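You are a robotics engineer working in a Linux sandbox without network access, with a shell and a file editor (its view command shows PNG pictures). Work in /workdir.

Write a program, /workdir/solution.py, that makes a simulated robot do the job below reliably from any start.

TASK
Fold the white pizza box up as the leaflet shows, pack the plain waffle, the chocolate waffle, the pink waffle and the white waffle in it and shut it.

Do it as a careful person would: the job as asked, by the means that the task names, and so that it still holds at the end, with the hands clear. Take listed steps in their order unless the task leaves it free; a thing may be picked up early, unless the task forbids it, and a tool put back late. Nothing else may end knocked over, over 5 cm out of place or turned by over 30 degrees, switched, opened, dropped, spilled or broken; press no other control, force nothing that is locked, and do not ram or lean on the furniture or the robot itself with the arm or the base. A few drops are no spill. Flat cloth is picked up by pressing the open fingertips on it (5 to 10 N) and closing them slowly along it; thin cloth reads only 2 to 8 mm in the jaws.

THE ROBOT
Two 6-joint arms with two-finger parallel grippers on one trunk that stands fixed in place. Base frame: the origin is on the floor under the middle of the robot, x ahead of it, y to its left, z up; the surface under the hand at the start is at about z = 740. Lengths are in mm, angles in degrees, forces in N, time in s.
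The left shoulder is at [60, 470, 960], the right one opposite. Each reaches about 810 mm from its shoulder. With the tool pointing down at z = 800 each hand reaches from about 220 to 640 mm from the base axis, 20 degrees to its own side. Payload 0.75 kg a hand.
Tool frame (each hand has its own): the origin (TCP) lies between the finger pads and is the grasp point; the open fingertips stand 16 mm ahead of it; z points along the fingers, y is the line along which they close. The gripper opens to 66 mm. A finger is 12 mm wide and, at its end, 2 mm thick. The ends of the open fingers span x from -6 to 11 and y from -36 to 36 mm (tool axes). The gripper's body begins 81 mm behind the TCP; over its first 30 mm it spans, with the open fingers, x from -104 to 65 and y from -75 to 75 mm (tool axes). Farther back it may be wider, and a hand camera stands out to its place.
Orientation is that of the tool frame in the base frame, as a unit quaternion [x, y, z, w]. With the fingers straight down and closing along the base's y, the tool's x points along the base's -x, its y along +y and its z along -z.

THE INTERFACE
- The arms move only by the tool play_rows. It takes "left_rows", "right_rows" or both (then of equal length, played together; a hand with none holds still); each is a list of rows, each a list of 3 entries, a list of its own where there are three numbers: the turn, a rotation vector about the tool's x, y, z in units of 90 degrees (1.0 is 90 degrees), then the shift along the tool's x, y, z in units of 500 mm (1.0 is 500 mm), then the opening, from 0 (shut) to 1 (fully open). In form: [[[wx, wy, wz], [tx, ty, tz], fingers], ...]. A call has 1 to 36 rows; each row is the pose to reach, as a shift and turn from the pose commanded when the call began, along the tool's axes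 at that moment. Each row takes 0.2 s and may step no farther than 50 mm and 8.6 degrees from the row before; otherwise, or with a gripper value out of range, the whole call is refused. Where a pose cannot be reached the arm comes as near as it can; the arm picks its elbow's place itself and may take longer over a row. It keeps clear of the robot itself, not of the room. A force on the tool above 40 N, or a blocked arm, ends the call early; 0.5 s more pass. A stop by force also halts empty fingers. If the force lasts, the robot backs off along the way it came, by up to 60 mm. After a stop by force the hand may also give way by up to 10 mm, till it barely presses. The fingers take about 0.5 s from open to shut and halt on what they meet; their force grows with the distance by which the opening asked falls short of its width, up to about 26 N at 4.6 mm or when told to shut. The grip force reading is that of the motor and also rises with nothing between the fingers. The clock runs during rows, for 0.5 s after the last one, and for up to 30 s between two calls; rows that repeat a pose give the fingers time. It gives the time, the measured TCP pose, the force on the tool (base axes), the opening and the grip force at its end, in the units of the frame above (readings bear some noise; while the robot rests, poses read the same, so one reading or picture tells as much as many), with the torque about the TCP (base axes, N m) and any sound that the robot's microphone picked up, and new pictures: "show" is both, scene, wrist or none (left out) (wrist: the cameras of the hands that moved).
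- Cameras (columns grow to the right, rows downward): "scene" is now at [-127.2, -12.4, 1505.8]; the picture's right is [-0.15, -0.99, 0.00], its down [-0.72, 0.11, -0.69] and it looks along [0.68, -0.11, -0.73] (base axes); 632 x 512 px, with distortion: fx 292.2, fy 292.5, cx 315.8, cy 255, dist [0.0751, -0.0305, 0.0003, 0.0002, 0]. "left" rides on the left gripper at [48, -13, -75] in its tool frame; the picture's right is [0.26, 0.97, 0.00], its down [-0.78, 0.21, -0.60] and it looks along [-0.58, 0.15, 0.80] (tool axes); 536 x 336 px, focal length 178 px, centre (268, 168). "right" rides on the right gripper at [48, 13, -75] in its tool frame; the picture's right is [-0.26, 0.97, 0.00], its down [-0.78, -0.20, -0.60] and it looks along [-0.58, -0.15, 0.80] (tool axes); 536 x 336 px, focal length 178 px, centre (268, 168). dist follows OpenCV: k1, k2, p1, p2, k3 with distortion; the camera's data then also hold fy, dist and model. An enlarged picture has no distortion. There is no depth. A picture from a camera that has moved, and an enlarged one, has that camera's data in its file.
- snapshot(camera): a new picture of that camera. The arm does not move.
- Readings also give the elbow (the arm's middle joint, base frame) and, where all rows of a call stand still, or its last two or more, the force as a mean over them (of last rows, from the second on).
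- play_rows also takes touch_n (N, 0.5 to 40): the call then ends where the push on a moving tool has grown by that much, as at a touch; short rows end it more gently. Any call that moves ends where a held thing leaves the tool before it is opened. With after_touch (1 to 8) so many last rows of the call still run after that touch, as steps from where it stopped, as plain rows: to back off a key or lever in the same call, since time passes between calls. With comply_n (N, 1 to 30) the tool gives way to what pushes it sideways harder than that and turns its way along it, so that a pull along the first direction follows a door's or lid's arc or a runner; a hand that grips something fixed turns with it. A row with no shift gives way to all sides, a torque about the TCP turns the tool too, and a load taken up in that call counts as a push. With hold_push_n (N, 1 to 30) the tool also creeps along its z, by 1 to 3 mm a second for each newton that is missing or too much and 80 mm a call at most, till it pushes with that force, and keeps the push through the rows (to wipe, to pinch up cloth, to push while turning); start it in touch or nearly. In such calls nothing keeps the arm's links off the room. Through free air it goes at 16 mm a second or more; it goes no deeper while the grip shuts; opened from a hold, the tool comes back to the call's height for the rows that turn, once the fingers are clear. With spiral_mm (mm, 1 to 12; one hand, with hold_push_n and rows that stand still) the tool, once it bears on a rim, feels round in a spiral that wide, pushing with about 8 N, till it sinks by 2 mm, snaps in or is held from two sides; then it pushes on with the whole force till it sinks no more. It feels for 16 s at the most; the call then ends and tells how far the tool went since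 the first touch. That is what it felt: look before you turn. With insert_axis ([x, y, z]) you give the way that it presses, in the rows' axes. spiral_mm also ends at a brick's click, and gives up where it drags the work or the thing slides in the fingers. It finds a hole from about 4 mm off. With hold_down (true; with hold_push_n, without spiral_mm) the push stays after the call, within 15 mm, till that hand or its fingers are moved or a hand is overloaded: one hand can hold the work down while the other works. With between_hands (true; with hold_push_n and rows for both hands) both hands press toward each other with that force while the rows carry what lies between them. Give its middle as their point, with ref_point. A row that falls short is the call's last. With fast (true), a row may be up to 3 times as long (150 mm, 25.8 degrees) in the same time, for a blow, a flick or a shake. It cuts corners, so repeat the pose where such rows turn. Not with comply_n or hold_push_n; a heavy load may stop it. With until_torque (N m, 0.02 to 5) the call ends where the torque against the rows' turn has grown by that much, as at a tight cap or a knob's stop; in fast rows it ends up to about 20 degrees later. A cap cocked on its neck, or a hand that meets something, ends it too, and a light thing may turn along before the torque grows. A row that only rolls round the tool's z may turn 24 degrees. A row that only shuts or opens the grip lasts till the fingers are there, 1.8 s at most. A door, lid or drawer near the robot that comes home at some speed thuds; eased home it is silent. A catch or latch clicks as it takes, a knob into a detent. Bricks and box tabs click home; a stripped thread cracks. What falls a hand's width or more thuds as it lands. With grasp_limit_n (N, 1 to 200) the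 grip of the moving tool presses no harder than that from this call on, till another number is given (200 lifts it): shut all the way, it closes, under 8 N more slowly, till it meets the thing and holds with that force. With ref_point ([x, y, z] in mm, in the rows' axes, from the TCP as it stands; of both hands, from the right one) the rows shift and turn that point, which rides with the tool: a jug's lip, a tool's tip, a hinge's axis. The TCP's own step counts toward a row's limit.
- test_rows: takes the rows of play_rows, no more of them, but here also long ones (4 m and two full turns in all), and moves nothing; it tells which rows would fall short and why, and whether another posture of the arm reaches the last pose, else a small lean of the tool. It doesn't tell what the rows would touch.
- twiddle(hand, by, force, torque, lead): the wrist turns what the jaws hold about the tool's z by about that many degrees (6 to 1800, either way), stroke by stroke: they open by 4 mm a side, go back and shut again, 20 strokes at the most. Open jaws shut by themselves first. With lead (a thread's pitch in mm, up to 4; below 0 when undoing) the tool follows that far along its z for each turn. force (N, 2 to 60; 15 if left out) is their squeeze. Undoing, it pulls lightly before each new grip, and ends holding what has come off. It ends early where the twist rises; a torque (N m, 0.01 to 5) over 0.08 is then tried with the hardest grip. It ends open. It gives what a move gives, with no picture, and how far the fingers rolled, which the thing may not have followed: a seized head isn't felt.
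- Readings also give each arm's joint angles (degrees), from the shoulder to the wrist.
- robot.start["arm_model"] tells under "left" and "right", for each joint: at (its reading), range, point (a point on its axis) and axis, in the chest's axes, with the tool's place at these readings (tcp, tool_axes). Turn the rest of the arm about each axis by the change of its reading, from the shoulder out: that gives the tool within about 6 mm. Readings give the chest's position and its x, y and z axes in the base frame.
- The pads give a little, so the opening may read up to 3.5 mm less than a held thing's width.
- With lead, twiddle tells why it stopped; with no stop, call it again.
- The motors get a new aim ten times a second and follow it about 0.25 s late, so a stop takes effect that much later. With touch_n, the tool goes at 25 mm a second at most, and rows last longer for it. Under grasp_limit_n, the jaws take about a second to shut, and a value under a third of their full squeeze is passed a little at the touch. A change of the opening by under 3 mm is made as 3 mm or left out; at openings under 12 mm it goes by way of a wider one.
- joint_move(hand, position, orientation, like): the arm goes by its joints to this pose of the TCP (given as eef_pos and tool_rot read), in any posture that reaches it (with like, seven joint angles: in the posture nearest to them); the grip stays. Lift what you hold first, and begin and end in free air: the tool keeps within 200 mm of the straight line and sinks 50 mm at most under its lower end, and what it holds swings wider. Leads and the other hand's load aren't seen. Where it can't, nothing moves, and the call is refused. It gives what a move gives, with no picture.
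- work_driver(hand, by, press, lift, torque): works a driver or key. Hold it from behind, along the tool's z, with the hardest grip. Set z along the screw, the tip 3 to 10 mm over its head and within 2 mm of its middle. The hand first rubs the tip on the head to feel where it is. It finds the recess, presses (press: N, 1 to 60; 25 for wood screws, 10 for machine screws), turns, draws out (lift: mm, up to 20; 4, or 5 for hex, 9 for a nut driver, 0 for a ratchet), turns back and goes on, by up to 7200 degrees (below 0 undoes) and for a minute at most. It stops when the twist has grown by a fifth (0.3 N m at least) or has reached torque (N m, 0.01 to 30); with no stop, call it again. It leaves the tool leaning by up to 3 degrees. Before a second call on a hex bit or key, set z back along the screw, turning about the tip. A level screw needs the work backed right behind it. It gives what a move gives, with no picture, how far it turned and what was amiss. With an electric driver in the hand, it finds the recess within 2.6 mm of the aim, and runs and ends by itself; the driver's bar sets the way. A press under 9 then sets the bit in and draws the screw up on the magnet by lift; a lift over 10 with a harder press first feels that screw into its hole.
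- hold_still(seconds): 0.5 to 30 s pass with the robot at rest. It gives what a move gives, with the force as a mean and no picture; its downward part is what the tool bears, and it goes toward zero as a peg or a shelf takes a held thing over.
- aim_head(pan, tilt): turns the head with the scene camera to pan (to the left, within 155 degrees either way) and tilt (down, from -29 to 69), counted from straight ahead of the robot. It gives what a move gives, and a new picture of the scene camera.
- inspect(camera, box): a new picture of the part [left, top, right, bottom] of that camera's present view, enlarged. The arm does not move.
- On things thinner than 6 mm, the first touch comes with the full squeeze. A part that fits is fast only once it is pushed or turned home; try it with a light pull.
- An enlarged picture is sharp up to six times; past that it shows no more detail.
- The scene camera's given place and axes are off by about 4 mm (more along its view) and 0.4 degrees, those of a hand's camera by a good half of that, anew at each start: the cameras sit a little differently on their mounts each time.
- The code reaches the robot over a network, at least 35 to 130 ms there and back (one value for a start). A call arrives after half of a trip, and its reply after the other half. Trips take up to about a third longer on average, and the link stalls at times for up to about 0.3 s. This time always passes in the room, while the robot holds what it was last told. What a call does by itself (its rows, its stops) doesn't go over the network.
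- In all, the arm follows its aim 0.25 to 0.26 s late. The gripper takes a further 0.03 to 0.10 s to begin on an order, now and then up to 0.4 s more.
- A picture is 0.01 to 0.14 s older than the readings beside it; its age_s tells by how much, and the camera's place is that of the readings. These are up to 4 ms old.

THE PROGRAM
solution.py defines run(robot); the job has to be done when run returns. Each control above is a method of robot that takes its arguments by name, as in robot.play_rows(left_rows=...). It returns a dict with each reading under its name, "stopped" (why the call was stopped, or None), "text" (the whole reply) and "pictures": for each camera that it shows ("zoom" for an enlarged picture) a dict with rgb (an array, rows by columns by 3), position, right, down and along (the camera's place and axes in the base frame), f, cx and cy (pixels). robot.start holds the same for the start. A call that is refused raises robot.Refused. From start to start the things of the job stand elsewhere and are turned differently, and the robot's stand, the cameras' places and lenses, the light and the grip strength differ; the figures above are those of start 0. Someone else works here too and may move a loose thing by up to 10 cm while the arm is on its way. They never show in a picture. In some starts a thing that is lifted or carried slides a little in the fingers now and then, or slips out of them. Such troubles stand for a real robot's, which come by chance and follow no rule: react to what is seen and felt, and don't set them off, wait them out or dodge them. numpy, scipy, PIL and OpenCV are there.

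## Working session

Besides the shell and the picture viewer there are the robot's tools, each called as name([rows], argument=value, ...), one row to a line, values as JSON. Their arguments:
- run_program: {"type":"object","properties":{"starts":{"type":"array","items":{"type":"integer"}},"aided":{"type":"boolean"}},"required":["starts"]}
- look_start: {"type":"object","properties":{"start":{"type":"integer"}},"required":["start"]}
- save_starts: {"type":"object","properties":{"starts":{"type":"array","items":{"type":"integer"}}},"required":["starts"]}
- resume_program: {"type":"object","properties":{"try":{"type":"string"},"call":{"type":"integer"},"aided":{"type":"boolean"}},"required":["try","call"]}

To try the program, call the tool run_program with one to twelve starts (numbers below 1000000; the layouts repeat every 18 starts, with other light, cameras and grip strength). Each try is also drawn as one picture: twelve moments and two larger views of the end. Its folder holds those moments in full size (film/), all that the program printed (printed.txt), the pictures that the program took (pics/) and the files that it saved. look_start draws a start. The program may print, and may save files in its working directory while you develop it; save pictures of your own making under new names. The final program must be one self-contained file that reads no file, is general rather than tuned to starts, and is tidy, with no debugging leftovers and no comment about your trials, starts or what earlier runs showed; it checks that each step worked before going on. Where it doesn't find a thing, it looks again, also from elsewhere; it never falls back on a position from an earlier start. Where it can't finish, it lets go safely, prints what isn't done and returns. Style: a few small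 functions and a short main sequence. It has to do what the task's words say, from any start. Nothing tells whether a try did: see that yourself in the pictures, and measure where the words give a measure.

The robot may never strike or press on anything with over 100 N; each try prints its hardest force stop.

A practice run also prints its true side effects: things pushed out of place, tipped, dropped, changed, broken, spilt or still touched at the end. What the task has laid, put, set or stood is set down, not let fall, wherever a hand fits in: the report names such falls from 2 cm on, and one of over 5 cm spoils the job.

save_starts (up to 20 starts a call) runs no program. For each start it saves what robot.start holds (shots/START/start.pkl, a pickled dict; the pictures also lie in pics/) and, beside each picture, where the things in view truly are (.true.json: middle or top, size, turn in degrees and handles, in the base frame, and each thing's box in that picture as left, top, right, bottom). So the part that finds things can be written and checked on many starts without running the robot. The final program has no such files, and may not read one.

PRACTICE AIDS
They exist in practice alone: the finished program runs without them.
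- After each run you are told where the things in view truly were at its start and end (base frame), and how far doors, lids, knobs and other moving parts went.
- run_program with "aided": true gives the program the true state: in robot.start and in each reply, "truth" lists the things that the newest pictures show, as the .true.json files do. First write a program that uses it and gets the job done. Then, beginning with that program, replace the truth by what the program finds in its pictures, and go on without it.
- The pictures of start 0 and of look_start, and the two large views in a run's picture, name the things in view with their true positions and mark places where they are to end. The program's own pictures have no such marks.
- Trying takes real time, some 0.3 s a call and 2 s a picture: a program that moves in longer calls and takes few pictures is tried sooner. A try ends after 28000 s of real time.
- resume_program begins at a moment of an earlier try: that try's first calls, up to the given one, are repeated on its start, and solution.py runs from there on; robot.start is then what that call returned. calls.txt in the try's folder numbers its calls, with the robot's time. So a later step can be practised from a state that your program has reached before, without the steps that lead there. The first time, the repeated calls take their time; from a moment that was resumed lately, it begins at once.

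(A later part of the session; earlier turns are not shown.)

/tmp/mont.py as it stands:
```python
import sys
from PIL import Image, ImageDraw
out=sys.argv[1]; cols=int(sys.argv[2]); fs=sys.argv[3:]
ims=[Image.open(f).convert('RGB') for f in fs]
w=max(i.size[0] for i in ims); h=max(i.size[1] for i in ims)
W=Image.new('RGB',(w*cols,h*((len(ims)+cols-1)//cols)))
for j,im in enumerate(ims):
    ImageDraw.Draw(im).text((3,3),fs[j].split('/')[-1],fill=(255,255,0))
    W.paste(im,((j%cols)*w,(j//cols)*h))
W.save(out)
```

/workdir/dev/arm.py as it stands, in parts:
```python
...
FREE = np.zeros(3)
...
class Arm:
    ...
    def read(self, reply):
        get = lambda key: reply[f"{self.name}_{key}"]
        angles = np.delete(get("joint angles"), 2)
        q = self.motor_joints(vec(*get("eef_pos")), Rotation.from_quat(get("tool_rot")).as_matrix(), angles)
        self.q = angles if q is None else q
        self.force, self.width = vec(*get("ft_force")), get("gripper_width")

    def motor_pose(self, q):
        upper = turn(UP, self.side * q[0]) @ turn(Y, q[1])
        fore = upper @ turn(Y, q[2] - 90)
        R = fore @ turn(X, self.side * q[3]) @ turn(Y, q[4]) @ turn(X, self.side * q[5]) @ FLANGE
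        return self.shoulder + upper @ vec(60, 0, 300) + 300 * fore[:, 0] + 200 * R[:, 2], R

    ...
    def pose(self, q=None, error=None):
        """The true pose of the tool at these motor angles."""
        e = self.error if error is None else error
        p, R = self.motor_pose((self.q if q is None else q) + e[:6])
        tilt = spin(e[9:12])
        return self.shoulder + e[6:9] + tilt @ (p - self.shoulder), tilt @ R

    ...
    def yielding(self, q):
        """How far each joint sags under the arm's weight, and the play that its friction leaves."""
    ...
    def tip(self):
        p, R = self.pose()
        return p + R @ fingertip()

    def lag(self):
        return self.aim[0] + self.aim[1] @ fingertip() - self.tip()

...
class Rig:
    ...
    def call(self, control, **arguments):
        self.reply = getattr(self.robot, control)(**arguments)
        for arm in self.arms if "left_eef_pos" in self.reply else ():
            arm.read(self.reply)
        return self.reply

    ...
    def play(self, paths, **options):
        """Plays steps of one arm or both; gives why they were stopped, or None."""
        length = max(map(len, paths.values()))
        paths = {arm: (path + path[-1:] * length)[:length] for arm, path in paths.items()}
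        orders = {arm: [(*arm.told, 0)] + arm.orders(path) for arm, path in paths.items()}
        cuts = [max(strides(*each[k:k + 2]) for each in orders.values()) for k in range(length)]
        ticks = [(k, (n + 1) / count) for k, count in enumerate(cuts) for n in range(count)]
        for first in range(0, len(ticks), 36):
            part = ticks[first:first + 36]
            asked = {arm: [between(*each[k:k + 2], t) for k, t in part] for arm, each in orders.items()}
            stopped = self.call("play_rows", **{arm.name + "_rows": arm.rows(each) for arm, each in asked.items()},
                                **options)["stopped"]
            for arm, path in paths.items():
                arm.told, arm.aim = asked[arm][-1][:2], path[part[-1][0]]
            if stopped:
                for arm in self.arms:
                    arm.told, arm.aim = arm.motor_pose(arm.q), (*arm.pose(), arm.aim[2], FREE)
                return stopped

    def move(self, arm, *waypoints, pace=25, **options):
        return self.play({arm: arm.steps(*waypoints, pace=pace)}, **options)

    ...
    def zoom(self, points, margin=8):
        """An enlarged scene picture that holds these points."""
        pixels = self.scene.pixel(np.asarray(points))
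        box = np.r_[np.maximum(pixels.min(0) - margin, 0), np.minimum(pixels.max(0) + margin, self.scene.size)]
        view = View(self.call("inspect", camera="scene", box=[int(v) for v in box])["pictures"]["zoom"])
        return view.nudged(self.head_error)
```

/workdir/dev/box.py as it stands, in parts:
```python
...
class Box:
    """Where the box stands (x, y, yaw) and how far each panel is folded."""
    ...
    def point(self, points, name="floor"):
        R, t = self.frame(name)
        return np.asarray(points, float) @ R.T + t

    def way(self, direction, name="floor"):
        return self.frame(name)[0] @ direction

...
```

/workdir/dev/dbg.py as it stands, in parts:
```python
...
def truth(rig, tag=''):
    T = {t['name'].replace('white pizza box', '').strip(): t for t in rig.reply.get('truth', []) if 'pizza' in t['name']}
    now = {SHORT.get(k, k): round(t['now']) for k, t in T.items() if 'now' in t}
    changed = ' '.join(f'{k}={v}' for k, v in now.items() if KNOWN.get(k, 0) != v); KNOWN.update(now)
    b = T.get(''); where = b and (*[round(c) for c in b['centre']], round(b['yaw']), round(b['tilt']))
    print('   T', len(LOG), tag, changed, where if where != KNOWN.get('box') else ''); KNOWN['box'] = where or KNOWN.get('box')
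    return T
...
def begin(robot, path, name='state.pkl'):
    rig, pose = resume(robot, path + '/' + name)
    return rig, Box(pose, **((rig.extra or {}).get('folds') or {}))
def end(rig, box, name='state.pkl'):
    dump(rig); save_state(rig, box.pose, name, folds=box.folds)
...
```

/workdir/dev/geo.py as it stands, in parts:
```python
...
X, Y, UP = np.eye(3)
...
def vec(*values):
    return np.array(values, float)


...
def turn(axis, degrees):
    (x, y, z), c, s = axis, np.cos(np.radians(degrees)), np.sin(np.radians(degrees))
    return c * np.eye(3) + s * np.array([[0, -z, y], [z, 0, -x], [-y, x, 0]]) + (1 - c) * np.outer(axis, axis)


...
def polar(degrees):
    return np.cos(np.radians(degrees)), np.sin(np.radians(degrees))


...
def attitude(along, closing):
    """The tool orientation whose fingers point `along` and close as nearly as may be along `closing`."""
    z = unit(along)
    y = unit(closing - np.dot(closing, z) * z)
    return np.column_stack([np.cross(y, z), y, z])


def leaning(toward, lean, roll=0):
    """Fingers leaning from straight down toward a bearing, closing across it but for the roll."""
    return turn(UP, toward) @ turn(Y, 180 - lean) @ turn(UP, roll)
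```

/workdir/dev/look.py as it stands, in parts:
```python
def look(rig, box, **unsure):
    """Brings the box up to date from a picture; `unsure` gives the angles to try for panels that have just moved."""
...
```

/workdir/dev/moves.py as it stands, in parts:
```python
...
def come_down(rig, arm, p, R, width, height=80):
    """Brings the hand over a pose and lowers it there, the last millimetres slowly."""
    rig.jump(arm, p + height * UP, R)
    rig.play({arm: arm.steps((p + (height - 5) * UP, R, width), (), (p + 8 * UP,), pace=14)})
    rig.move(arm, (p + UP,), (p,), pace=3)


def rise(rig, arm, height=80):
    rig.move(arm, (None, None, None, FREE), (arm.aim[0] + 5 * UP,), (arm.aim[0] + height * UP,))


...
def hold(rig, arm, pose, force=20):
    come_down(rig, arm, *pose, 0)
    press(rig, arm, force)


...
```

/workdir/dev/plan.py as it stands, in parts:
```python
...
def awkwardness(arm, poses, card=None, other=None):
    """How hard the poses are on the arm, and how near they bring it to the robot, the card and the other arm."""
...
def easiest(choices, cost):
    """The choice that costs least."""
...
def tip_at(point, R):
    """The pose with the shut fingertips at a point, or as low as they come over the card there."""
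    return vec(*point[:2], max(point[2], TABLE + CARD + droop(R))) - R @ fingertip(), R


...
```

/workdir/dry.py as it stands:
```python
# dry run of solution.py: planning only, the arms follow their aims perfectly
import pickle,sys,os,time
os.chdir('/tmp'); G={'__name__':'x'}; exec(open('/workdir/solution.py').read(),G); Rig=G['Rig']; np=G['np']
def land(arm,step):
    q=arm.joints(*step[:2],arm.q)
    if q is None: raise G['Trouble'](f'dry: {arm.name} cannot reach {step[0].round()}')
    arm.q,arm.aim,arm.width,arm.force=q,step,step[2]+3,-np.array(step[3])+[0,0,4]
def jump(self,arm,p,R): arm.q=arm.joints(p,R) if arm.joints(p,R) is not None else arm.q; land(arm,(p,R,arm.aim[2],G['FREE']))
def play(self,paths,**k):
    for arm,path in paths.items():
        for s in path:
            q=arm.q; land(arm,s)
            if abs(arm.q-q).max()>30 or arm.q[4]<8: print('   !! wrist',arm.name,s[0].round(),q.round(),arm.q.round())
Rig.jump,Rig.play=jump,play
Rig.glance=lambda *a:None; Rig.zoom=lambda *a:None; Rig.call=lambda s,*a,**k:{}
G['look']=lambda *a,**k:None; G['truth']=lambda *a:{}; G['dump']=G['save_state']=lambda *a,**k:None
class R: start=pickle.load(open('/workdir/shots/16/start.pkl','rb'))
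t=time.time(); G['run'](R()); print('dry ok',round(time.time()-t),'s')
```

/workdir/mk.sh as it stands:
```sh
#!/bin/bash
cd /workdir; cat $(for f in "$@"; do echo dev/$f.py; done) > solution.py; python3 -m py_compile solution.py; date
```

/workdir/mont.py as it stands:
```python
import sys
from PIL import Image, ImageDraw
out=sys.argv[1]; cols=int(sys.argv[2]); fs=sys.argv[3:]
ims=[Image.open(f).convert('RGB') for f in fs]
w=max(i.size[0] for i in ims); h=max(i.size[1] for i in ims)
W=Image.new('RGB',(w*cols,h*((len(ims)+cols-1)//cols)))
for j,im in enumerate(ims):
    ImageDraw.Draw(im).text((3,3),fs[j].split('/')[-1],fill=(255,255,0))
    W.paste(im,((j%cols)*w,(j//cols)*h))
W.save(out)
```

resume_program(try="043_start16", call=454, aided=true)

```text
start 16: the program ran to its end; ended at 808 s after 94 calls; force stops 0; side effects: none; picture: runs/044_start16/film.png
truly, at the start (base frame, mm): white pizza box middle [408.0, 100.0, 741.0], turned 178.0 degrees; plain waffle middle [346.0, -306.0, 760.0], turned -92.0 degrees; white pizza box inside top [408.0, 98.0, 743.0], turned 178.0 degrees; chocolate waffle middle [430.0, -314.0, 760.0], turned -99.0 degrees; pink waffle middle [513.0, -322.0, 760.0], turned -93.0 degrees; white waffle middle [597.0, -330.0, 760.0], turned -97.0 degrees; power valve middle [350.0, -453.0, 792.0], turned -90.0 degrees; power valve middle [415.0, -453.0, 792.0], turned -90.0 degrees; power valve middle [480.0, -453.0, 792.0], turned -90.0 degrees; waffle board middle [472.0, -318.0, 745.0], turned -95.0 degrees; rectifier valve middle [415.0, -518.0, 792.0], turned -90.0 degrees; small valve middle [260.0, -445.0, 778.0], turned -90.0 degrees; white pizza box back wall middle [404.0, -4.0, 741.0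], turned to -0.0 degrees (shut 90.0, open 0.0); white pizza box right back ear middle [273.0, 2.0, 741.0], turned to 0.0 degrees (shut 90.0, open 0.0); white pizza box right side middle [277.0, 105.0, 741.0], turned to 0.0 degrees (shut 90.0, open 0.0); small valve middle [350.0, -518.0, 778.0], turned -90.0 degrees
truly, at the end (base frame, mm): white pizza box middle [371.0, 139.0, 742.0], turned -180.0 degrees; plain waffle middle [346.0, -306.0, 760.0], turned -92.0 degrees; white pizza box inside top [371.0, 137.0, 743.0], turned -180.0 degrees; chocolate waffle middle [430.0, -314.0, 760.0], turned -99.0 degrees; pink waffle middle [513.0, -322.0, 760.0], turned -93.0 degrees; white waffle middle [597.0, -330.0, 760.0], turned -97.0 degrees; power valve middle [350.0, -453.0, 792.0], turned -90.0 degrees; small valve middle [260.0, -445.0, 778.0], turned -90.0 degrees; wheel unit middle [282.0, 436.0, 769.0], turned -90.0 degrees; small valve middle [260.0, -495.0, 778.0], turned -90.0 degrees; power valve middle [415.0, -453.0, 792.0], turned -90.0 degrees; ball castor middle [282.0, 368.0, 753.0], turned -90.0 degrees; small valve middle [350.0, -518.0, 778.0], turned -90.0 degrees; wheel unit middle [282.0, 506.0, 769.0], turned -90.0 degrees; small valve middle [260.0, -545.0, 778.0], turned -90.0 degrees; rectifier valve middle [415.0, -518.0, 792.0], turned -90.0 degrees
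truly, parts that move: white pizza box back wall turns from 90 (shut) to 0 (open) degrees: -0 at the start, -0.2 to 0.2 on the way, -0 at the end; white pizza box right back ear turns from 90 (shut) to 0 (open) degrees: 0 at the start, 0 to 90.9 on the way, 90.8 at the end; white pizza box right side turns from 90 (shut) to 0 (open) degrees: 0 at the start, 0 to 89.5 on the way, 89.5 at the end; white pizza box inner wall turns from 90 (shut) to 0 (open) degrees: 100 at the start, 100 to 100.1 on the way, 100.1 at the end; white pizza box front wall turns from 90 (shut) to 0 (open) degrees: 89.5 at the start, 89.5 to 89.5 on the way, 89.5 at the end; white pizza box wall top turns from 90 (shut) to 0 (open) degrees: 79 at the start, 79 to 79 on the way, 79 at the end; white pizza box right front ear turns from 90 (shut) to 0 (open) degrees: 89.9 at the start, 89.6 to 89.9 on the way, 89.6 at the end; white pizza box left side turns from 90 (shut) to 0 (open) degrees: 88.8 at the start, 88.8 to 88.8 on the way, 88.8 at the end
   easiest 6 ['.', 0, -20, -1]
   grip 1.7
   LOOK 463 0.75 [386.1 138.4 179.7] front=89 ledge=83 liner=96 rs=88 rfe=89 rbe=91 rw=97 ls=89 lfe=105 lbe=86 | off [ 6.1  0.4 -0.3] ledge=4
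   easiest 24 ['.', 15, 10, -1]
   light 0.8999999999999986 [9.2 6.5 3.4] [-0.9  2.5 -0.3]
   firm 2.1000000000000014 [ 3.7  3.1 13.7] [-0.7  3.8 -0.4]
   lift left wing w 3.799999999999997 True [-2.  -1.8 28.5]
   T 22  Lw=47 LBe=85 Rw=100 Ls=89 RBe=91 (378, 136, 742, 179, 0)
   LOOK 480 0.77 [377.4 137.8 180.1] front=89 ledge=85 liner=97 rs=88 rfe=89 rbe=92 rw=97 ls=89 lfe=105 lbe=86 lw=20 | off [6.4 0.8 0.1] ledge=6
   costs [999, 999, 89, 21, 22, 31]
   leans [array([ 11., -44.]), array([ 11., -35.]), array([ 11., -25.]), array([ 11., -16.])] [ 0.  -0.7 -0.7]
   T 36 3 lag [-2.  1. -1.] w 0/0 F [10.  5. -5.] Lw=25 Rs=90 (371, 137, 742, -180, 0)
   T 45 dwell F [-0.8 -3.6  5.9] Lw=172 iw=100 
   LOOK 505 0.75 [377.1 138.2 180.1] front=89 ledge=86 liner=96 rs=88 rfe=89 rbe=92 rw=97 ls=89 lfe=104 lbe=86 lw=100 | off [6.1 0.2 0.1] ledge=7
STATE s0.pkl at call 505
   easiest 8 ['.', 15, 5, 1]
   light 1.2000000000000028 [-7.1 -9.  19.8] [-0.2  5.6  0.3]
   firm 3.799999999999997 [-3.8 -5.2 24.4] [0.2 3.3 0.2]
   lift flap w 3.3999999999999986 True [-1.3 -5.1 24.8]
   T 64  flap=48 Lw=100 (372, 136, 742, -180, 0)
   LOOK 522 0.77 [377.4 139.4 180.5] front=89 ledge=87 liner=96 flap=18 rs=88 rfe=89 rbe=92 rw=96 ls=89 lfe=102 lbe=86 lw=100 | off [6.4 0.4 0.5] 
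   costs [999, 191, 999, 63, 52, 54]
   leans [array([  0., -11.]), array([  0., -11.]), array([  0., -11.]), array([  0., -11.])] [ 0.  -1.  -0.2]
   T 79 3 lag [1. 3. 2.] w 0/0 F [-2. -3. -5.] flap=34 (371, 139, 742, -180, 0)
   T 88 dwell F [3.1 3.6 5.2] flap=171 
   LOOK 548 0.80 [377.1 140.3 180.5] front=90 ledge=89 liner=96 flap=99 rs=88 rfe=92 rbe=91 rw=97 ls=89 lfe=103 lbe=85 lw=100 | off [6.1 1.3 0.5] ledge=10
STATE state.pkl at call 548
```

```bash
cd /workdir
ls runs/044_start16/pics | tail -3; python3 mont.py /tmp/a.png 2 runs/044_start16/pics/$(ls runs/044_start16/pics | grep zoom.png | tail -1) runs/044_start16/pics/$(ls runs/044_start16/pics | grep right.png | tail -1)
```

```text
603_right.png
609_zoom.json
609_zoom.png
```

View /tmp/a.png

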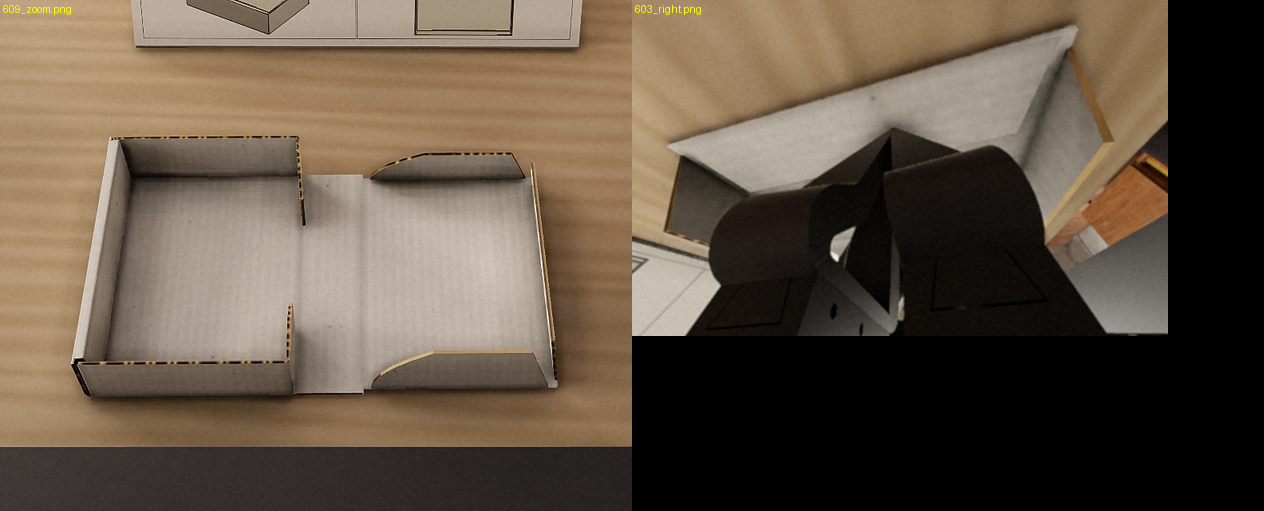

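```bash
cd /workdir && cat > dev/e23.py <<'E'


# steps; back wall, lid; the fingertip's distance from the lid's crease; the lean of the hand
SWING = np.array([(0, 6, 3, 118, 46), (4, 25, 14, 118, 46), (8, 42, 26, 118, 46), (11, 55, 28, 85, 46), (14, 70, 28, 58, 46),
                  (17, 89, 35, 62, 44), (20, 90, 60, 62, 40), (24, 90, 90, 62, 35)])


def swing_points(box):
    course = np.column_stack([np.interp(np.arange(SWING[-1, 0] + 1), SWING[:, 0], part) for part in SWING.T[1:]])
    for back, lid, reach, lean in course:
        stage = Box(box.pose, back=back, lid=lid)
        c, s = polar(max(back + lid, 60))
        yield stage.point((0, 277.2, -1.5), "lid") - (147.9 - reach) * box.way(vec(0, c, s)), lean


def run(robot):
    rig, box = begin(robot, '044_start16', 'state.pkl')
    holder, arm = rig.left, rig.right
    def see(tag=''):
        rig.zoom(box.point([(-110, -90, 0), (110, 280, 0), (-110, 100, 200), (110, -90, 0)]), 0); truth(rig, f'{tag} lag {arm.lag().round()} F {arm.force.round()} H {holder.force.round()}')
    try:
        grip = lambda aside, finger: (box.point((0, -76, 40)), turn(box.way(Y), aside) @ attitude(-UP, finger * box.way(Y)))
        stance = easiest(product(range(-30, 31, 10), (-1, 1)), lambda *c: abs(c[0]) + awkwardness(holder, [grip(*c)]))
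        p, R = grip(*stance)
        points, leans = zip(*swing_points(box))
        poses = lambda aside, roll: [tip_at(point, turn(box.way(Y), aside) @ leaning(box.pose[2] - 90, lean, roll)) for point, lean in zip(points, leans)]
        path = poses(*easiest(product(range(-30, 31, 10), (-90, 0, 90)), lambda *c: abs(c[0]) / 2 + 20 * (c[1] == 0) + awkwardness(arm, poses(*c)[::2])))
        come_down(rig, holder, p, R, 40)
        rig.move(holder, (None, None, 0), (), (), (), grasp_limit_n=200); print('w', holder.width)
        start = tip_at(box.point((0, 296, 4)), path[0][1])
        come_down(rig, arm, *start, 0)
        edge, tilt = box.point((0, -80.5, 0)), turn(box.way(X), 8)
        rig.move(holder, (edge + tilt @ (p - edge) + 2 * UP, tilt @ R), (), pace=3); see('tilted')
        rig.move(arm, tip_at(box.point((0, 264, 4)), path[0][1]), (), pace=8)
        rig.move(holder, (p, R, None, -4 * UP), (), pace=3); see('down')
        for k in range(0, 19, 3):
            rig.move(arm, *path[k:k + 3], pace=14) if k < 18 else rig.move(arm, path[18], pace=14)
            see(f'{k}')
        end(rig, box, 's0.pkl')
        rig.move(holder, (None, None, 24, FREE), ()); rig.move(holder, (p + 45 * UP,), (p + 60 * UP - 120 * box.way(Y),)); see('let go')
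        for k in range(19, 25):
            rig.move(arm, path[k], (), pace=8); see(f'{k}')
        rig.move(arm, (path[-1][0] - 3 * UP,), (), pace=3); see('deeper')
        rig.move(arm, (path[-1][0] + 30 * UP,), (), pace=5); see('off')
        rise(rig, arm); rig.call('hold_still', seconds=3); see('later')
    finally:
        end(rig, box)
E
./mk.sh geo cam blank arm calib box look plan moves dbg e23 && python3 dry.py
```

```text
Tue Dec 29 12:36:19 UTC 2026
   easiest 0 [0, -1]
   easiest 10 [0, 90]
w 3.0
dry ok 0 s
```

resume_program(try="044_start16", call=548, aided=true)

```text
start 16: the program ran to its end; ended at 860 s after 48 calls; force stops 1, the hardest at 40 N; side effects: none; picture: runs/045_start16/film.png
truly, at the start (base frame, mm): white pizza box middle [408.0, 100.0, 741.0], turned 178.0 degrees; plain waffle middle [346.0, -306.0, 760.0], turned -92.0 degrees; white pizza box inside top [408.0, 98.0, 743.0], turned 178.0 degrees; chocolate waffle middle [430.0, -314.0, 760.0], turned -99.0 degrees; pink waffle middle [513.0, -322.0, 760.0], turned -93.0 degrees; white waffle middle [597.0, -330.0, 760.0], turned -97.0 degrees; power valve middle [350.0, -453.0, 792.0], turned -90.0 degrees; power valve middle [415.0, -453.0, 792.0], turned -90.0 degrees; power valve middle [480.0, -453.0, 792.0], turned -90.0 degrees; waffle board middle [472.0, -318.0, 745.0], turned -95.0 degrees; rectifier valve middle [415.0, -518.0, 792.0], turned -90.0 degrees; small valve middle [260.0, -445.0, 778.0], turned -90.0 degrees; white pizza box back wall middle [404.0, -4.0, 741.0], turned to -0.0 degrees (shut 90.0, open 0.0); white pizza box right back ear middle [273.0, 2.0, 741.0], turned to 0.0 degrees (shut 90.0, open 0.0);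 white pizza box right side middle [277.0, 105.0, 741.0], turned to 0.0 degrees (shut 90.0, open 0.0); small valve middle [350.0, -518.0, 778.0], turned -90.0 degrees
truly, at the end (base frame, mm): white pizza box middle [371.0, 302.0, 741.0], turned -180.0 degrees; plain waffle middle [348.0, -270.0, 760.0], turned -94.0 degrees; white pizza box inside top [371.0, 301.0, 743.0], turned -180.0 degrees; chocolate waffle middle [430.0, -315.0, 760.0], turned -99.0 degrees; pink waffle middle [514.0, -322.0, 760.0], turned -93.0 degrees; white waffle middle [597.0, -330.0, 760.0], turned -97.0 degrees; white pizza box lid flap middle [371.0, 113.0, 904.0], turned to 91.7 degrees (shut 90.0, open 0.0); white pizza box wall top middle [370.0, 378.0, 792.0], turned to 75.4 degrees (shut 90.0, open 0.0); white pizza box inner wall middle [370.0, 374.0, 769.0], turned to 103.5 degrees (shut 90.0, open 0.0); white pizza box front wall middle [370.0, 381.0, 767.0], turned to 89.6 degrees (shut 90.0, open 0.0); white pizza box lid middle [371.0, 141.0, 834.0], turned to 11.3 degrees (shut 90.0, open 0.0); side brush middle [397.0, 398.0, 747.0], turned -120.0 degrees; white pizza box left lid wing middle [470.0, 154.0, 848.0], turned to 99.5 degrees (shut 90.0, open 0.0); white pizza box right side middle [264.0, 302.0, 767.0], turned to 89.4 degrees (shut 90.0, open 0.0); white pizza box left side middle [478.0, 303.0, 767.0], turned to 88.8 degrees (shut 90.0, open 0.0); white pizza box right lid wing middle [272.0, 153.0, 847.0], turned to 99.8 degrees (shut 90.0, open 0.0)
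truly, parts that move: white pizza box back wall turns from 90 (shut) to 0 (open) degrees: -0 at the start, -0.2 to 90.5 on the way, 46.6 at the end; white pizza box right back ear turns from 90 (shut) to 0 (open) degrees: 0 at the start, 0 to 90.9 on the way, 90.7 at the end; white pizza box right side turns from 90 (shut) to 0 (open) degrees: 0 at the start, 0 to 89.5 on the way, 89.4 at the end; white pizza box left side turns from 90 (shut) to 0 (open) degrees: 88.8 at the start, 88.8 to 88.8 on the way, 88.8 at the end; white pizza box left back ear turns from 90 (shut) to 0 (open) degrees: 85.3 at the start, 85.2 to 90.1 on the way, 85.9 at the end; white pizza box wall top turns from 90 (shut) to 0 (open) degrees: 79 at the start, 75.4 to 79 on the way, 75.4 at the end; white pizza box inner wall turns from 90 (shut) to 0 (open) degrees: 100 at the start, 100 to 103.6 on the way, 103.5 at the end; white pizza box front wall turns from 90 (shut) to 0 (open) degrees: 89.5 at the start, 89.5 to 90.5 on the way, 89.6 at the end
   easiest 0 [0, -1]
   easiest 10 [0, 90]
w 8.2
   STOP 6 stopped in row 7 (right hand): the force on the tool passed its limit at 40 N (the readings are from after the stop); the commanded pose is now the measured one
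   T 9 tilted lag [ -7.  -3. -13.] F [-3. -2. 13.] H [ 6. -3. -5.] top=78 iw=102 fw=90 flap=99 Rs=90 Ls=89 Lw=100 Rw=100 RBe=91 (373, 140, 760, -180, 8)
   T 12 down lag [-4. -3. -9.] F [-2. -2.  2.] H [-5.  5.  1.] lid=6 RFe=90 (375, 140, 746, -179, 0)
   T 14 0 lag [-4.  1. -8.] F [-0. -0. -5.] H [-3.  4.  2.] lid=11 (376, 140, 747, -179, 1)
   T 16 3 lag [-5.  1. -8.] F [ 1. -1. -5.] H [-3.  4.  0.] lid=12 
   T 18 6 lag [ -3.   2. -10.] F [-4. -5.  0.] H [-3.  4.  0.]  
   T 20 9 lag [ -6.   2. -10.] F [-3. -6.  2.] H [-3.  4.  0.] iw=103 lid=11 bw=66 (376, 140, 745, -179, 0)
   T 22 12 lag [ -6.   3. -11.] F [-3. -6.  3.] H [-2.  2.  0.] top=77 iw=104 lid=9 bw=79 LBe=89 (376, 141, 744, -179, 1)
   T 24 15 lag [-10.   3. -13.] F [-5. -7.  2.] H [-1.  4. -1.] lid=23 bw=90 LBe=90 (378, 142, 745, -179, 1)
   T 26 18 lag [-10.   3. -13.] F [-4. -8.  3.] H [-2.  3. -0.] lid=31 (378, 142, 744, -179, 1)
STATE s0.pkl at call 574
   T 29 let go lag [ -3.  -2. -12.] F [-4. -5.  0.] H [ 5. -2. -1.] lid=13 top=75 flap=80 bw=50 (371, 263, 742, -179, 0)
   T 31 19 lag [ -4.  -1. -12.] F [-5. -8.  2.] H [ 5. -3. -2.]  (371, 265, 742, -179, 0)
   T 33 20 lag [ -4.  -1. -12.] F [-5. -7.  1.] H [ 5. -2. -2.]  (371, 268, 742, -180, 0)
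   T 35 21 lag [ -4.  -0. -12.] F [-5. -8.  1.] H [ 4. -2. -3.] LBe=86 (371, 269, 742, -180, 0)
   T 37 22 lag [ -5.  -1. -12.] F [-5. -8.  1.] H [ 4. -2. -2.]  (371, 270, 742, -180, 0)
   T 39 23 lag [ -6.  -1. -14.] F [-5. -8.  2.] H [ 3. -2. -2.] flap=83 bw=47 (371, 282, 741, -179, 0)
   T 41 24 lag [ -6.  -1. -14.] F [-5. -9.  2.] H [ 4. -2. -2.] flap=88 bw=43 (371, 295, 741, -179, 0)
   T 43 deeper lag [ -5.  -1. -12.] F [-1. -3.  2.] H [ 3. -1. -2.] lid=12 flap=91 bw=41 Rs=89 (371, 302, 741, -180, 0)
   T 45 off lag [ -4.  -2. -14.] F [ 1.  1. -3.] H [ 3. -1. -1.] flap=92 bw=47 (371, 302, 742, -180, 0)
   T 48 later lag [ -2.  -1. -18.] F [ 0.  2. -3.] H [ 2. -2. -2.] lid=11 (371, 302, 741, -180, 0)
STATE state.pkl at call 596
```

```bash
cd /workdir
python3 - <<'E'
s=open('/workdir/dev/arm.py').read()
s=s.replace("arm.told, arm.aim = arm.motor_pose(arm.q), (*arm.pose(), arm.aim[2], FREE)","arm.told, arm.aim = arm.motor_pose(arm.q - arm.yielding(arm.q)[0]), (*arm.pose(), arm.aim[2], FREE)")
open('/workdir/dev/arm.py','w').write(s)
E
cat > dev/e24.py <<'E'


# steps; back wall, lid; the fingertip's distance from the lid's crease; the lean of the hand
RAISE = np.array([(0, 14, 8, 118, 46), (2, 25, 14, 118, 46), (6, 42, 24, 118, 46), (9, 60, 24, 90, 46), (13, 88, 20, 70, 46)])
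SHUT = np.array([(0, 36, 8, 118, 46), (3, 44, 24, 118, 46), (6, 58, 26, 85, 46), (9, 72, 28, 60, 46), (12, 89, 35, 62, 44),
                 (16, 90, 60, 62, 40), (21, 90, 90, 62, 35)])


def swing_path(arm, box, table):
    course = np.column_stack([np.interp(np.arange(table[-1, 0] + 1), table[:, 0], part) for part in table.T[1:]])
    def poses(aside, roll):
        for back, lid, reach, lean in course:
            c, s = polar(max(back + lid, 60))
            point = Box(box.pose, back=back, lid=lid).point((0, 277.2, -1.5), "lid") - (147.9 - reach) * box.way(vec(0, c, s))
            yield tip_at(point, turn(box.way(Y), aside) @ leaning(box.pose[2] - 90, lean, roll))
    return list(poses(*easiest(product(range(-30, 31, 10), (-90, 0, 90)), lambda *c: abs(c[0]) / 2 + 20 * (c[1] == 0) + awkwardness(arm, list(poses(*c))[::2]))))


def run(robot):
    rig, box = begin(robot, '044_start16', 'state.pkl')
    holder, arm = rig.left, rig.right
    def see(tag=''):
        rig.zoom(box.point([(-110, -90, 0), (110, 280, 0), (-110, 100, 200), (110, -90, 0)]), 0); truth(rig, f'{tag} lag {arm.lag().round()} H {holder.force.round()}')
    try:
        grip = lambda aside, finger: (box.point((0, -76, 40)), turn(box.way(Y), aside) @ attitude(-UP, finger * box.way(Y)))
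        stance = easiest(product(range(-30, 31, 10), (-1, 1)), lambda *c: abs(c[0]) + awkwardness(holder, [grip(*c)]))
        p, R = grip(*stance)
        path = swing_path(arm, box, RAISE)
        come_down(rig, holder, p, R, 40)
        rig.move(holder, (None, None, 0), (), (), (), grasp_limit_n=200); print('w', holder.width)
        come_down(rig, arm, path[0][0] + 50 * box.way(Y), path[0][1], 0)
        edge, tilt = box.point((0, -80.5, 0)), turn(box.way(X), 17)
        rig.move(holder, (edge + tilt @ (p - edge) + 2 * UP, tilt @ R), (), pace=3); see('tilted')
        rig.move(arm, path[0], (), pace=12)
        rig.move(holder, (p, R, None, -4 * UP), (), pace=3); see('down')
        for k in range(0, 14, 5):
            rig.move(arm, *path[k:k + 5], pace=14); see(f'{k}')
        rig.move(arm, *path[::-1][:8], (path[3][0] + 50 * box.way(Y),), pace=20); see('back')
        rig.move(holder, (None, None, 30, FREE), ()); rise(rig, holder)
        look(rig, box, back=range(20, 70, 5), lid=range(0, 30, 4)); end(rig, box, 's0.pkl')
        path = swing_path(arm, box, SHUT)
        pose = lambda aside, roll: tip_at(box.point((0, -78, 54.5)), turn(box.way(Y), aside) @ leaning(box.pose[2] + 90, 35, roll))
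        hold(rig, holder, pose(*easiest(product(range(-30, 31, 10), (-90, 0, 90)), lambda *c: abs(c[0]) / 2 + awkwardness(holder, [pose(*c)]))), 5)
        come_down(rig, arm, path[0][0] + 25 * box.way(Y), path[0][1], 0, 20)
        for k in range(0, 15, 5):
            rig.move(arm, *path[k:k + 5], pace=14); see(f'{k}')
        for k in range(15, 22):
            rig.move(arm, path[k], (), pace=8); see(f'{k}')
        rig.move(arm, (path[-1][0] - 3 * UP,), (), pace=3); see('deeper'); end(rig, box, 's1.pkl')
        rig.move(arm, (path[-1][0] + 30 * UP,), (), pace=5); see('off')
        rise(rig, arm); rig.call('hold_still', seconds=3); see('later')
    finally:
        end(rig, box)
E
./mk.sh geo cam blank arm calib box look plan moves dbg e24 && python3 dry.py
```

```text
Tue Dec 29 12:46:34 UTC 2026
   easiest 0 [0, -1]
   easiest 0 [0, 90]
w 3.0
   easiest 5 [10, 90]
   easiest 0 [0, -90]
dry ok 0 s
```

resume_program(try="044_start16", call=548, aided=true)

```text
start 16: the program ran to its end; ended at 884 s after 60 calls; force stops 0; side effects: waffle box front is still touched; picture: runs/046_start16/film.png
truly, at the start (base frame, mm): white pizza box middle [408.0, 100.0, 741.0], turned 178.0 degrees; plain waffle middle [346.0, -306.0, 760.0], turned -92.0 degrees; white pizza box inside top [408.0, 98.0, 743.0], turned 178.0 degrees; chocolate waffle middle [430.0, -314.0, 760.0], turned -99.0 degrees; pink waffle middle [513.0, -322.0, 760.0], turned -93.0 degrees; white waffle middle [597.0, -330.0, 760.0], turned -97.0 degrees; power valve middle [350.0, -453.0, 792.0], turned -90.0 degrees; power valve middle [415.0, -453.0, 792.0], turned -90.0 degrees; power valve middle [480.0, -453.0, 792.0], turned -90.0 degrees; waffle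 board middle [472.0, -318.0, 745.0], turned -95.0 degrees; rectifier valve middle [415.0, -518.0, 792.0], turned -90.0 degrees; small valve middle [260.0, -445.0, 778.0], turned -90.0 degrees; white pizza box back wall middle [404.0, -4.0, 741.0], turned to -0.0 degrees (shut 90.0, open 0.0); white pizza box right back ear middle [273.0, 2.0, 741.0], turned to 0.0 degrees (shut 90.0, open 0.0); white pizza box right side middle [277.0, 105.0, 741.0], turned to 0.0 degrees (shut 90.0, open 0.0); small valve middle [350.0, -518.0, 778.0], turned -90.0 degrees
truly, at the end (base frame, mm): white pizza box middle [377.0, 142.0, 741.0], turned -177.0 degrees; plain waffle middle [346.0, -306.0, 760.0], turned -92.0 degrees; white pizza box inside top [377.0, 140.0, 743.0], turned -177.0 degrees; chocolate waffle middle [430.0, -314.0, 760.0], turned -99.0 degrees; pink waffle middle [513.0, -322.0, 760.0], turned -93.0 degrees; white waffle middle [597.0, -330.0, 760.0], turned -97.0 degrees; white pizza box wall top middle [373.0, 218.0, 792.0], turned to 75.9 degrees (shut 90.0, open 0.0); white pizza box front wall middle [373.0, 221.0, 767.0], turned to 89.6 degrees (shut 90.0, open 0.0); white pizza box inner wall middle [373.0, 214.0, 769.0], turned to 103.0 degrees (shut 90.0, open 0.0); white pizza box right side middle [270.0, 136.0, 767.0], turned to 89.4 degrees (shut 90.0, open 0.0); white pizza box left side middle [484.0, 148.0, 767.0], turned to 88.8 degrees (shut 90.0, open 0.0); side brush middle [396.0, 389.0, 747.0], turned -90.0 degrees; ball castor middle [282.0, 368.0, 753.0], turned -90.0 degrees; white pizza box right back ear middle [303.0, 62.0, 767.0], turned to 90.3 degrees (shut 90.0, open 0.0); white pizza box left back ear middle [460.0,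 68.0, 767.0], turned to 85.3 degrees (shut 90.0, open 0.0); white pizza box back wall middle [383.0, 41.0, 755.0], turned to 31.5 degrees (shut 90.0, open 0.0)
truly, parts that move: white pizza box back wall turns from 90 (shut) to 0 (open) degrees: -0 at the start, -0.1 to 90.5 on the way, 31.5 at the end; white pizza box right back ear turns from 90 (shut) to 0 (open) degrees: 0 at the start, 0 to 90.8 on the way, 90.3 at the end; white pizza box right side turns from 90 (shut) to 0 (open) degrees: 0 at the start, 0 to 89.5 on the way, 89.4 at the end; white pizza box wall top turns from 90 (shut) to 0 (open) degrees: 79 at the start, 75.9 to 79 on the way, 75.9 at the end; white pizza box inner wall turns from 90 (shut) to 0 (open) degrees: 100.1 at the start, 100.1 to 103 on the way, 103 at the end; white pizza box front wall turns from 90 (shut) to 0 (open) degrees: 89.5 at the start, 89.5 to 90.5 on the way, 89.6 at the end; white pizza box left side turns from 90 (shut) to 0 (open) degrees: 88.8 at the start, 88.8 to 88.8 on the way, 88.8 at the end; white pizza box left back ear turns from 90 (shut) to 0 (open) degrees: 85.3 at the start, 85.2 to 90.1 on the way, 85.3 at the end
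   easiest 0 [0, -1]
   easiest 0 [0, 90]
w 8.2
   T 9 tilted lag [-2.  0. -0.] H [ 6. -2. -5.] top=78 iw=102 fw=90 flap=99 Ls=89 Rs=90 Lw=100 (369, 146, 765, -180, 16)
   T 12 down lag [1. 0. 1.] H [-4.  4.  6.] lid=9 RFe=90 Rw=100 (372, 142, 743, -179, 1)
   T 14 0 lag [-2.  3.  1.] H [-5.  4.  7.] lid=14 (373, 142, 743, -179, 1)
   T 16 5 lag [-3.  3.  1.] H [-3.  4.  7.] lid=11 bw=66 (373, 142, 742, -179, 0)
   T 18 10 lag [-3.  3.  1.] H [-3.  3.  6.] lid=10 bw=90 LBe=90 
   T 20 back lag [-0.  2.  1.] H [-4.  5.  8.] lid=0 (373, 142, 741, -179, 0)
   LOOK 573 0.79 [378.7 143.9 181.4] front=91 ledge=87 liner=94 back=33 lid=3 flap=101 rs=88 rfe=99 rbe=91 rw=99 ls=89 lfe=105 lbe=85 lw=99 | off [5.7 1.9 0.4] 
STATE s0.pkl at call 573
   easiest 6 [10, 90]
   easiest 0 [0, -90]
   T 35 0 lag [-0.  0.  1.] H [-2.  1.  1.] top=76 iw=103 Rs=89 (377, 142, 741, -177, 0)
   T 37 5 lag [ 0.  0. -0.] H [-2.  2.  2.] bw=32 RBe=90 LBe=85 flap=101 (377, 142, 742, -177, 0)
   T 39 10 lag [ 0.  0. -0.] H [-2.  1.  2.]  (377, 142, 741, -177, 0)
   T 41 15 lag [-0.  0. -0.] H [-1.  2.  2.]  
   T 43 16 lag [-1. -0. -0.] H [-2.  1.  2.]  
   T 45 17 lag [-1.  0.  0.] H [-1.  1.  2.]  
   T 47 18 lag [-0.  1. -0.] H [-0.  0.  1.]  
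   T 49 19 lag [-1.  1.  0.] H [-1.  1.  1.]  
   T 51 20 lag [-1.  1.  0.] H [-1.  1.  1.]  
   T 53 21 lag [-1.  0.  0.] H [0. 1. 1.]  
   T 55 deeper lag [-0. -0.  0.] H [-1.  1.  2.]  
STATE s1.pkl at call 603
   T 57 off lag [ 0. -1. -0.] H [-1.  0.  1.]  
   T 60 later lag [-1.  0. -4.] H [-0.  1.  2.]  
STATE state.pkl at call 608
```

```bash
cd /workdir
ls runs | tail -3; ls runs/046_start16/pics | grep png | tr '\n' ' '; cd runs/046_start16/pics; python3 /workdir/mont.py /tmp/a.png 3 $(ls *zoom.png | sed -n '1p;3p;5p;7p;8p;10p')
```

```text
044_start16
045_start16
046_start16
612_zoom.png 621_zoom.png 624_zoom.png 626_zoom.png 628_zoom.png 630_zoom.png 632_zoom.png 637_zoom.png 648_zoom.png 650_zoom.png 652_zoom.png 654_zoom.png 656_zoom.png 658_zoom.png 660_zoom.png 662_zoom.png 664_zoom.png 666_zoom.png 668_zoom.png 670_zoom.png 673_zoom.png 
```

View /tmp/a.png

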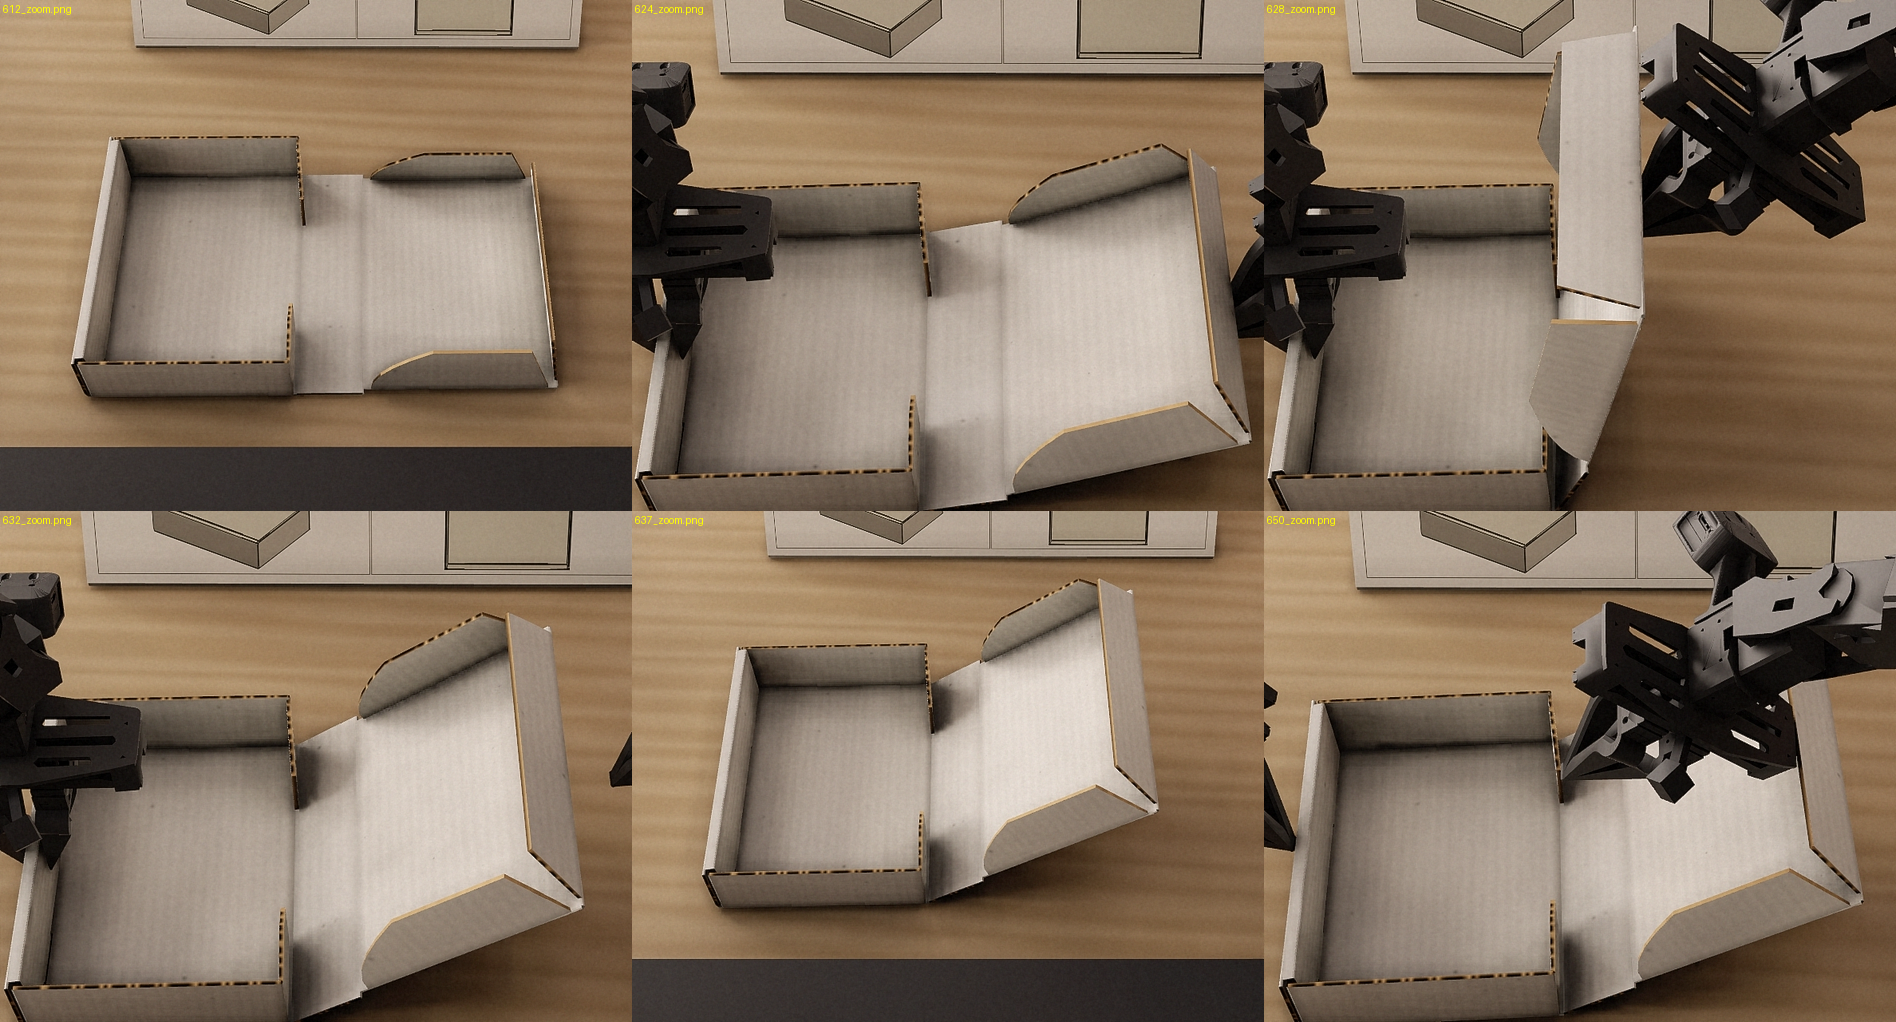

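```bash
cd /workdir && python3 - <<'E'
s=open('/workdir/dev/e24.py').read()
a=s.index("        grip = lambda"); b=s.index("        path = swing_path(arm, box, SHUT)")
s=s[:a]+s[b:]
s=s.replace("'044_start16', 'state.pkl'","'046_start16', 's0.pkl'")
s=s.replace("SHUT = np.array([(0, 36, 8, 118, 46)","SHUT = np.array([(0, 26, 0, 118, 46)")
s=s.replace("come_down(rig, arm, path[0][0] + 25 * box.way(Y), path[0][1], 0, 20)","come_down(rig, arm, path[0][0] + 50 * box.way(Y), path[0][1], 0, 100)")
open('/workdir/dev/e25.py','w').write(s)
E
./mk.sh geo cam blank arm calib box look plan moves dbg e25 && python3 dry.py
```

```text
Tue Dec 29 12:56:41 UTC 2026
   easiest 10 [0, 90]
   easiest 0 [0, -90]
dry ok 0 s
```

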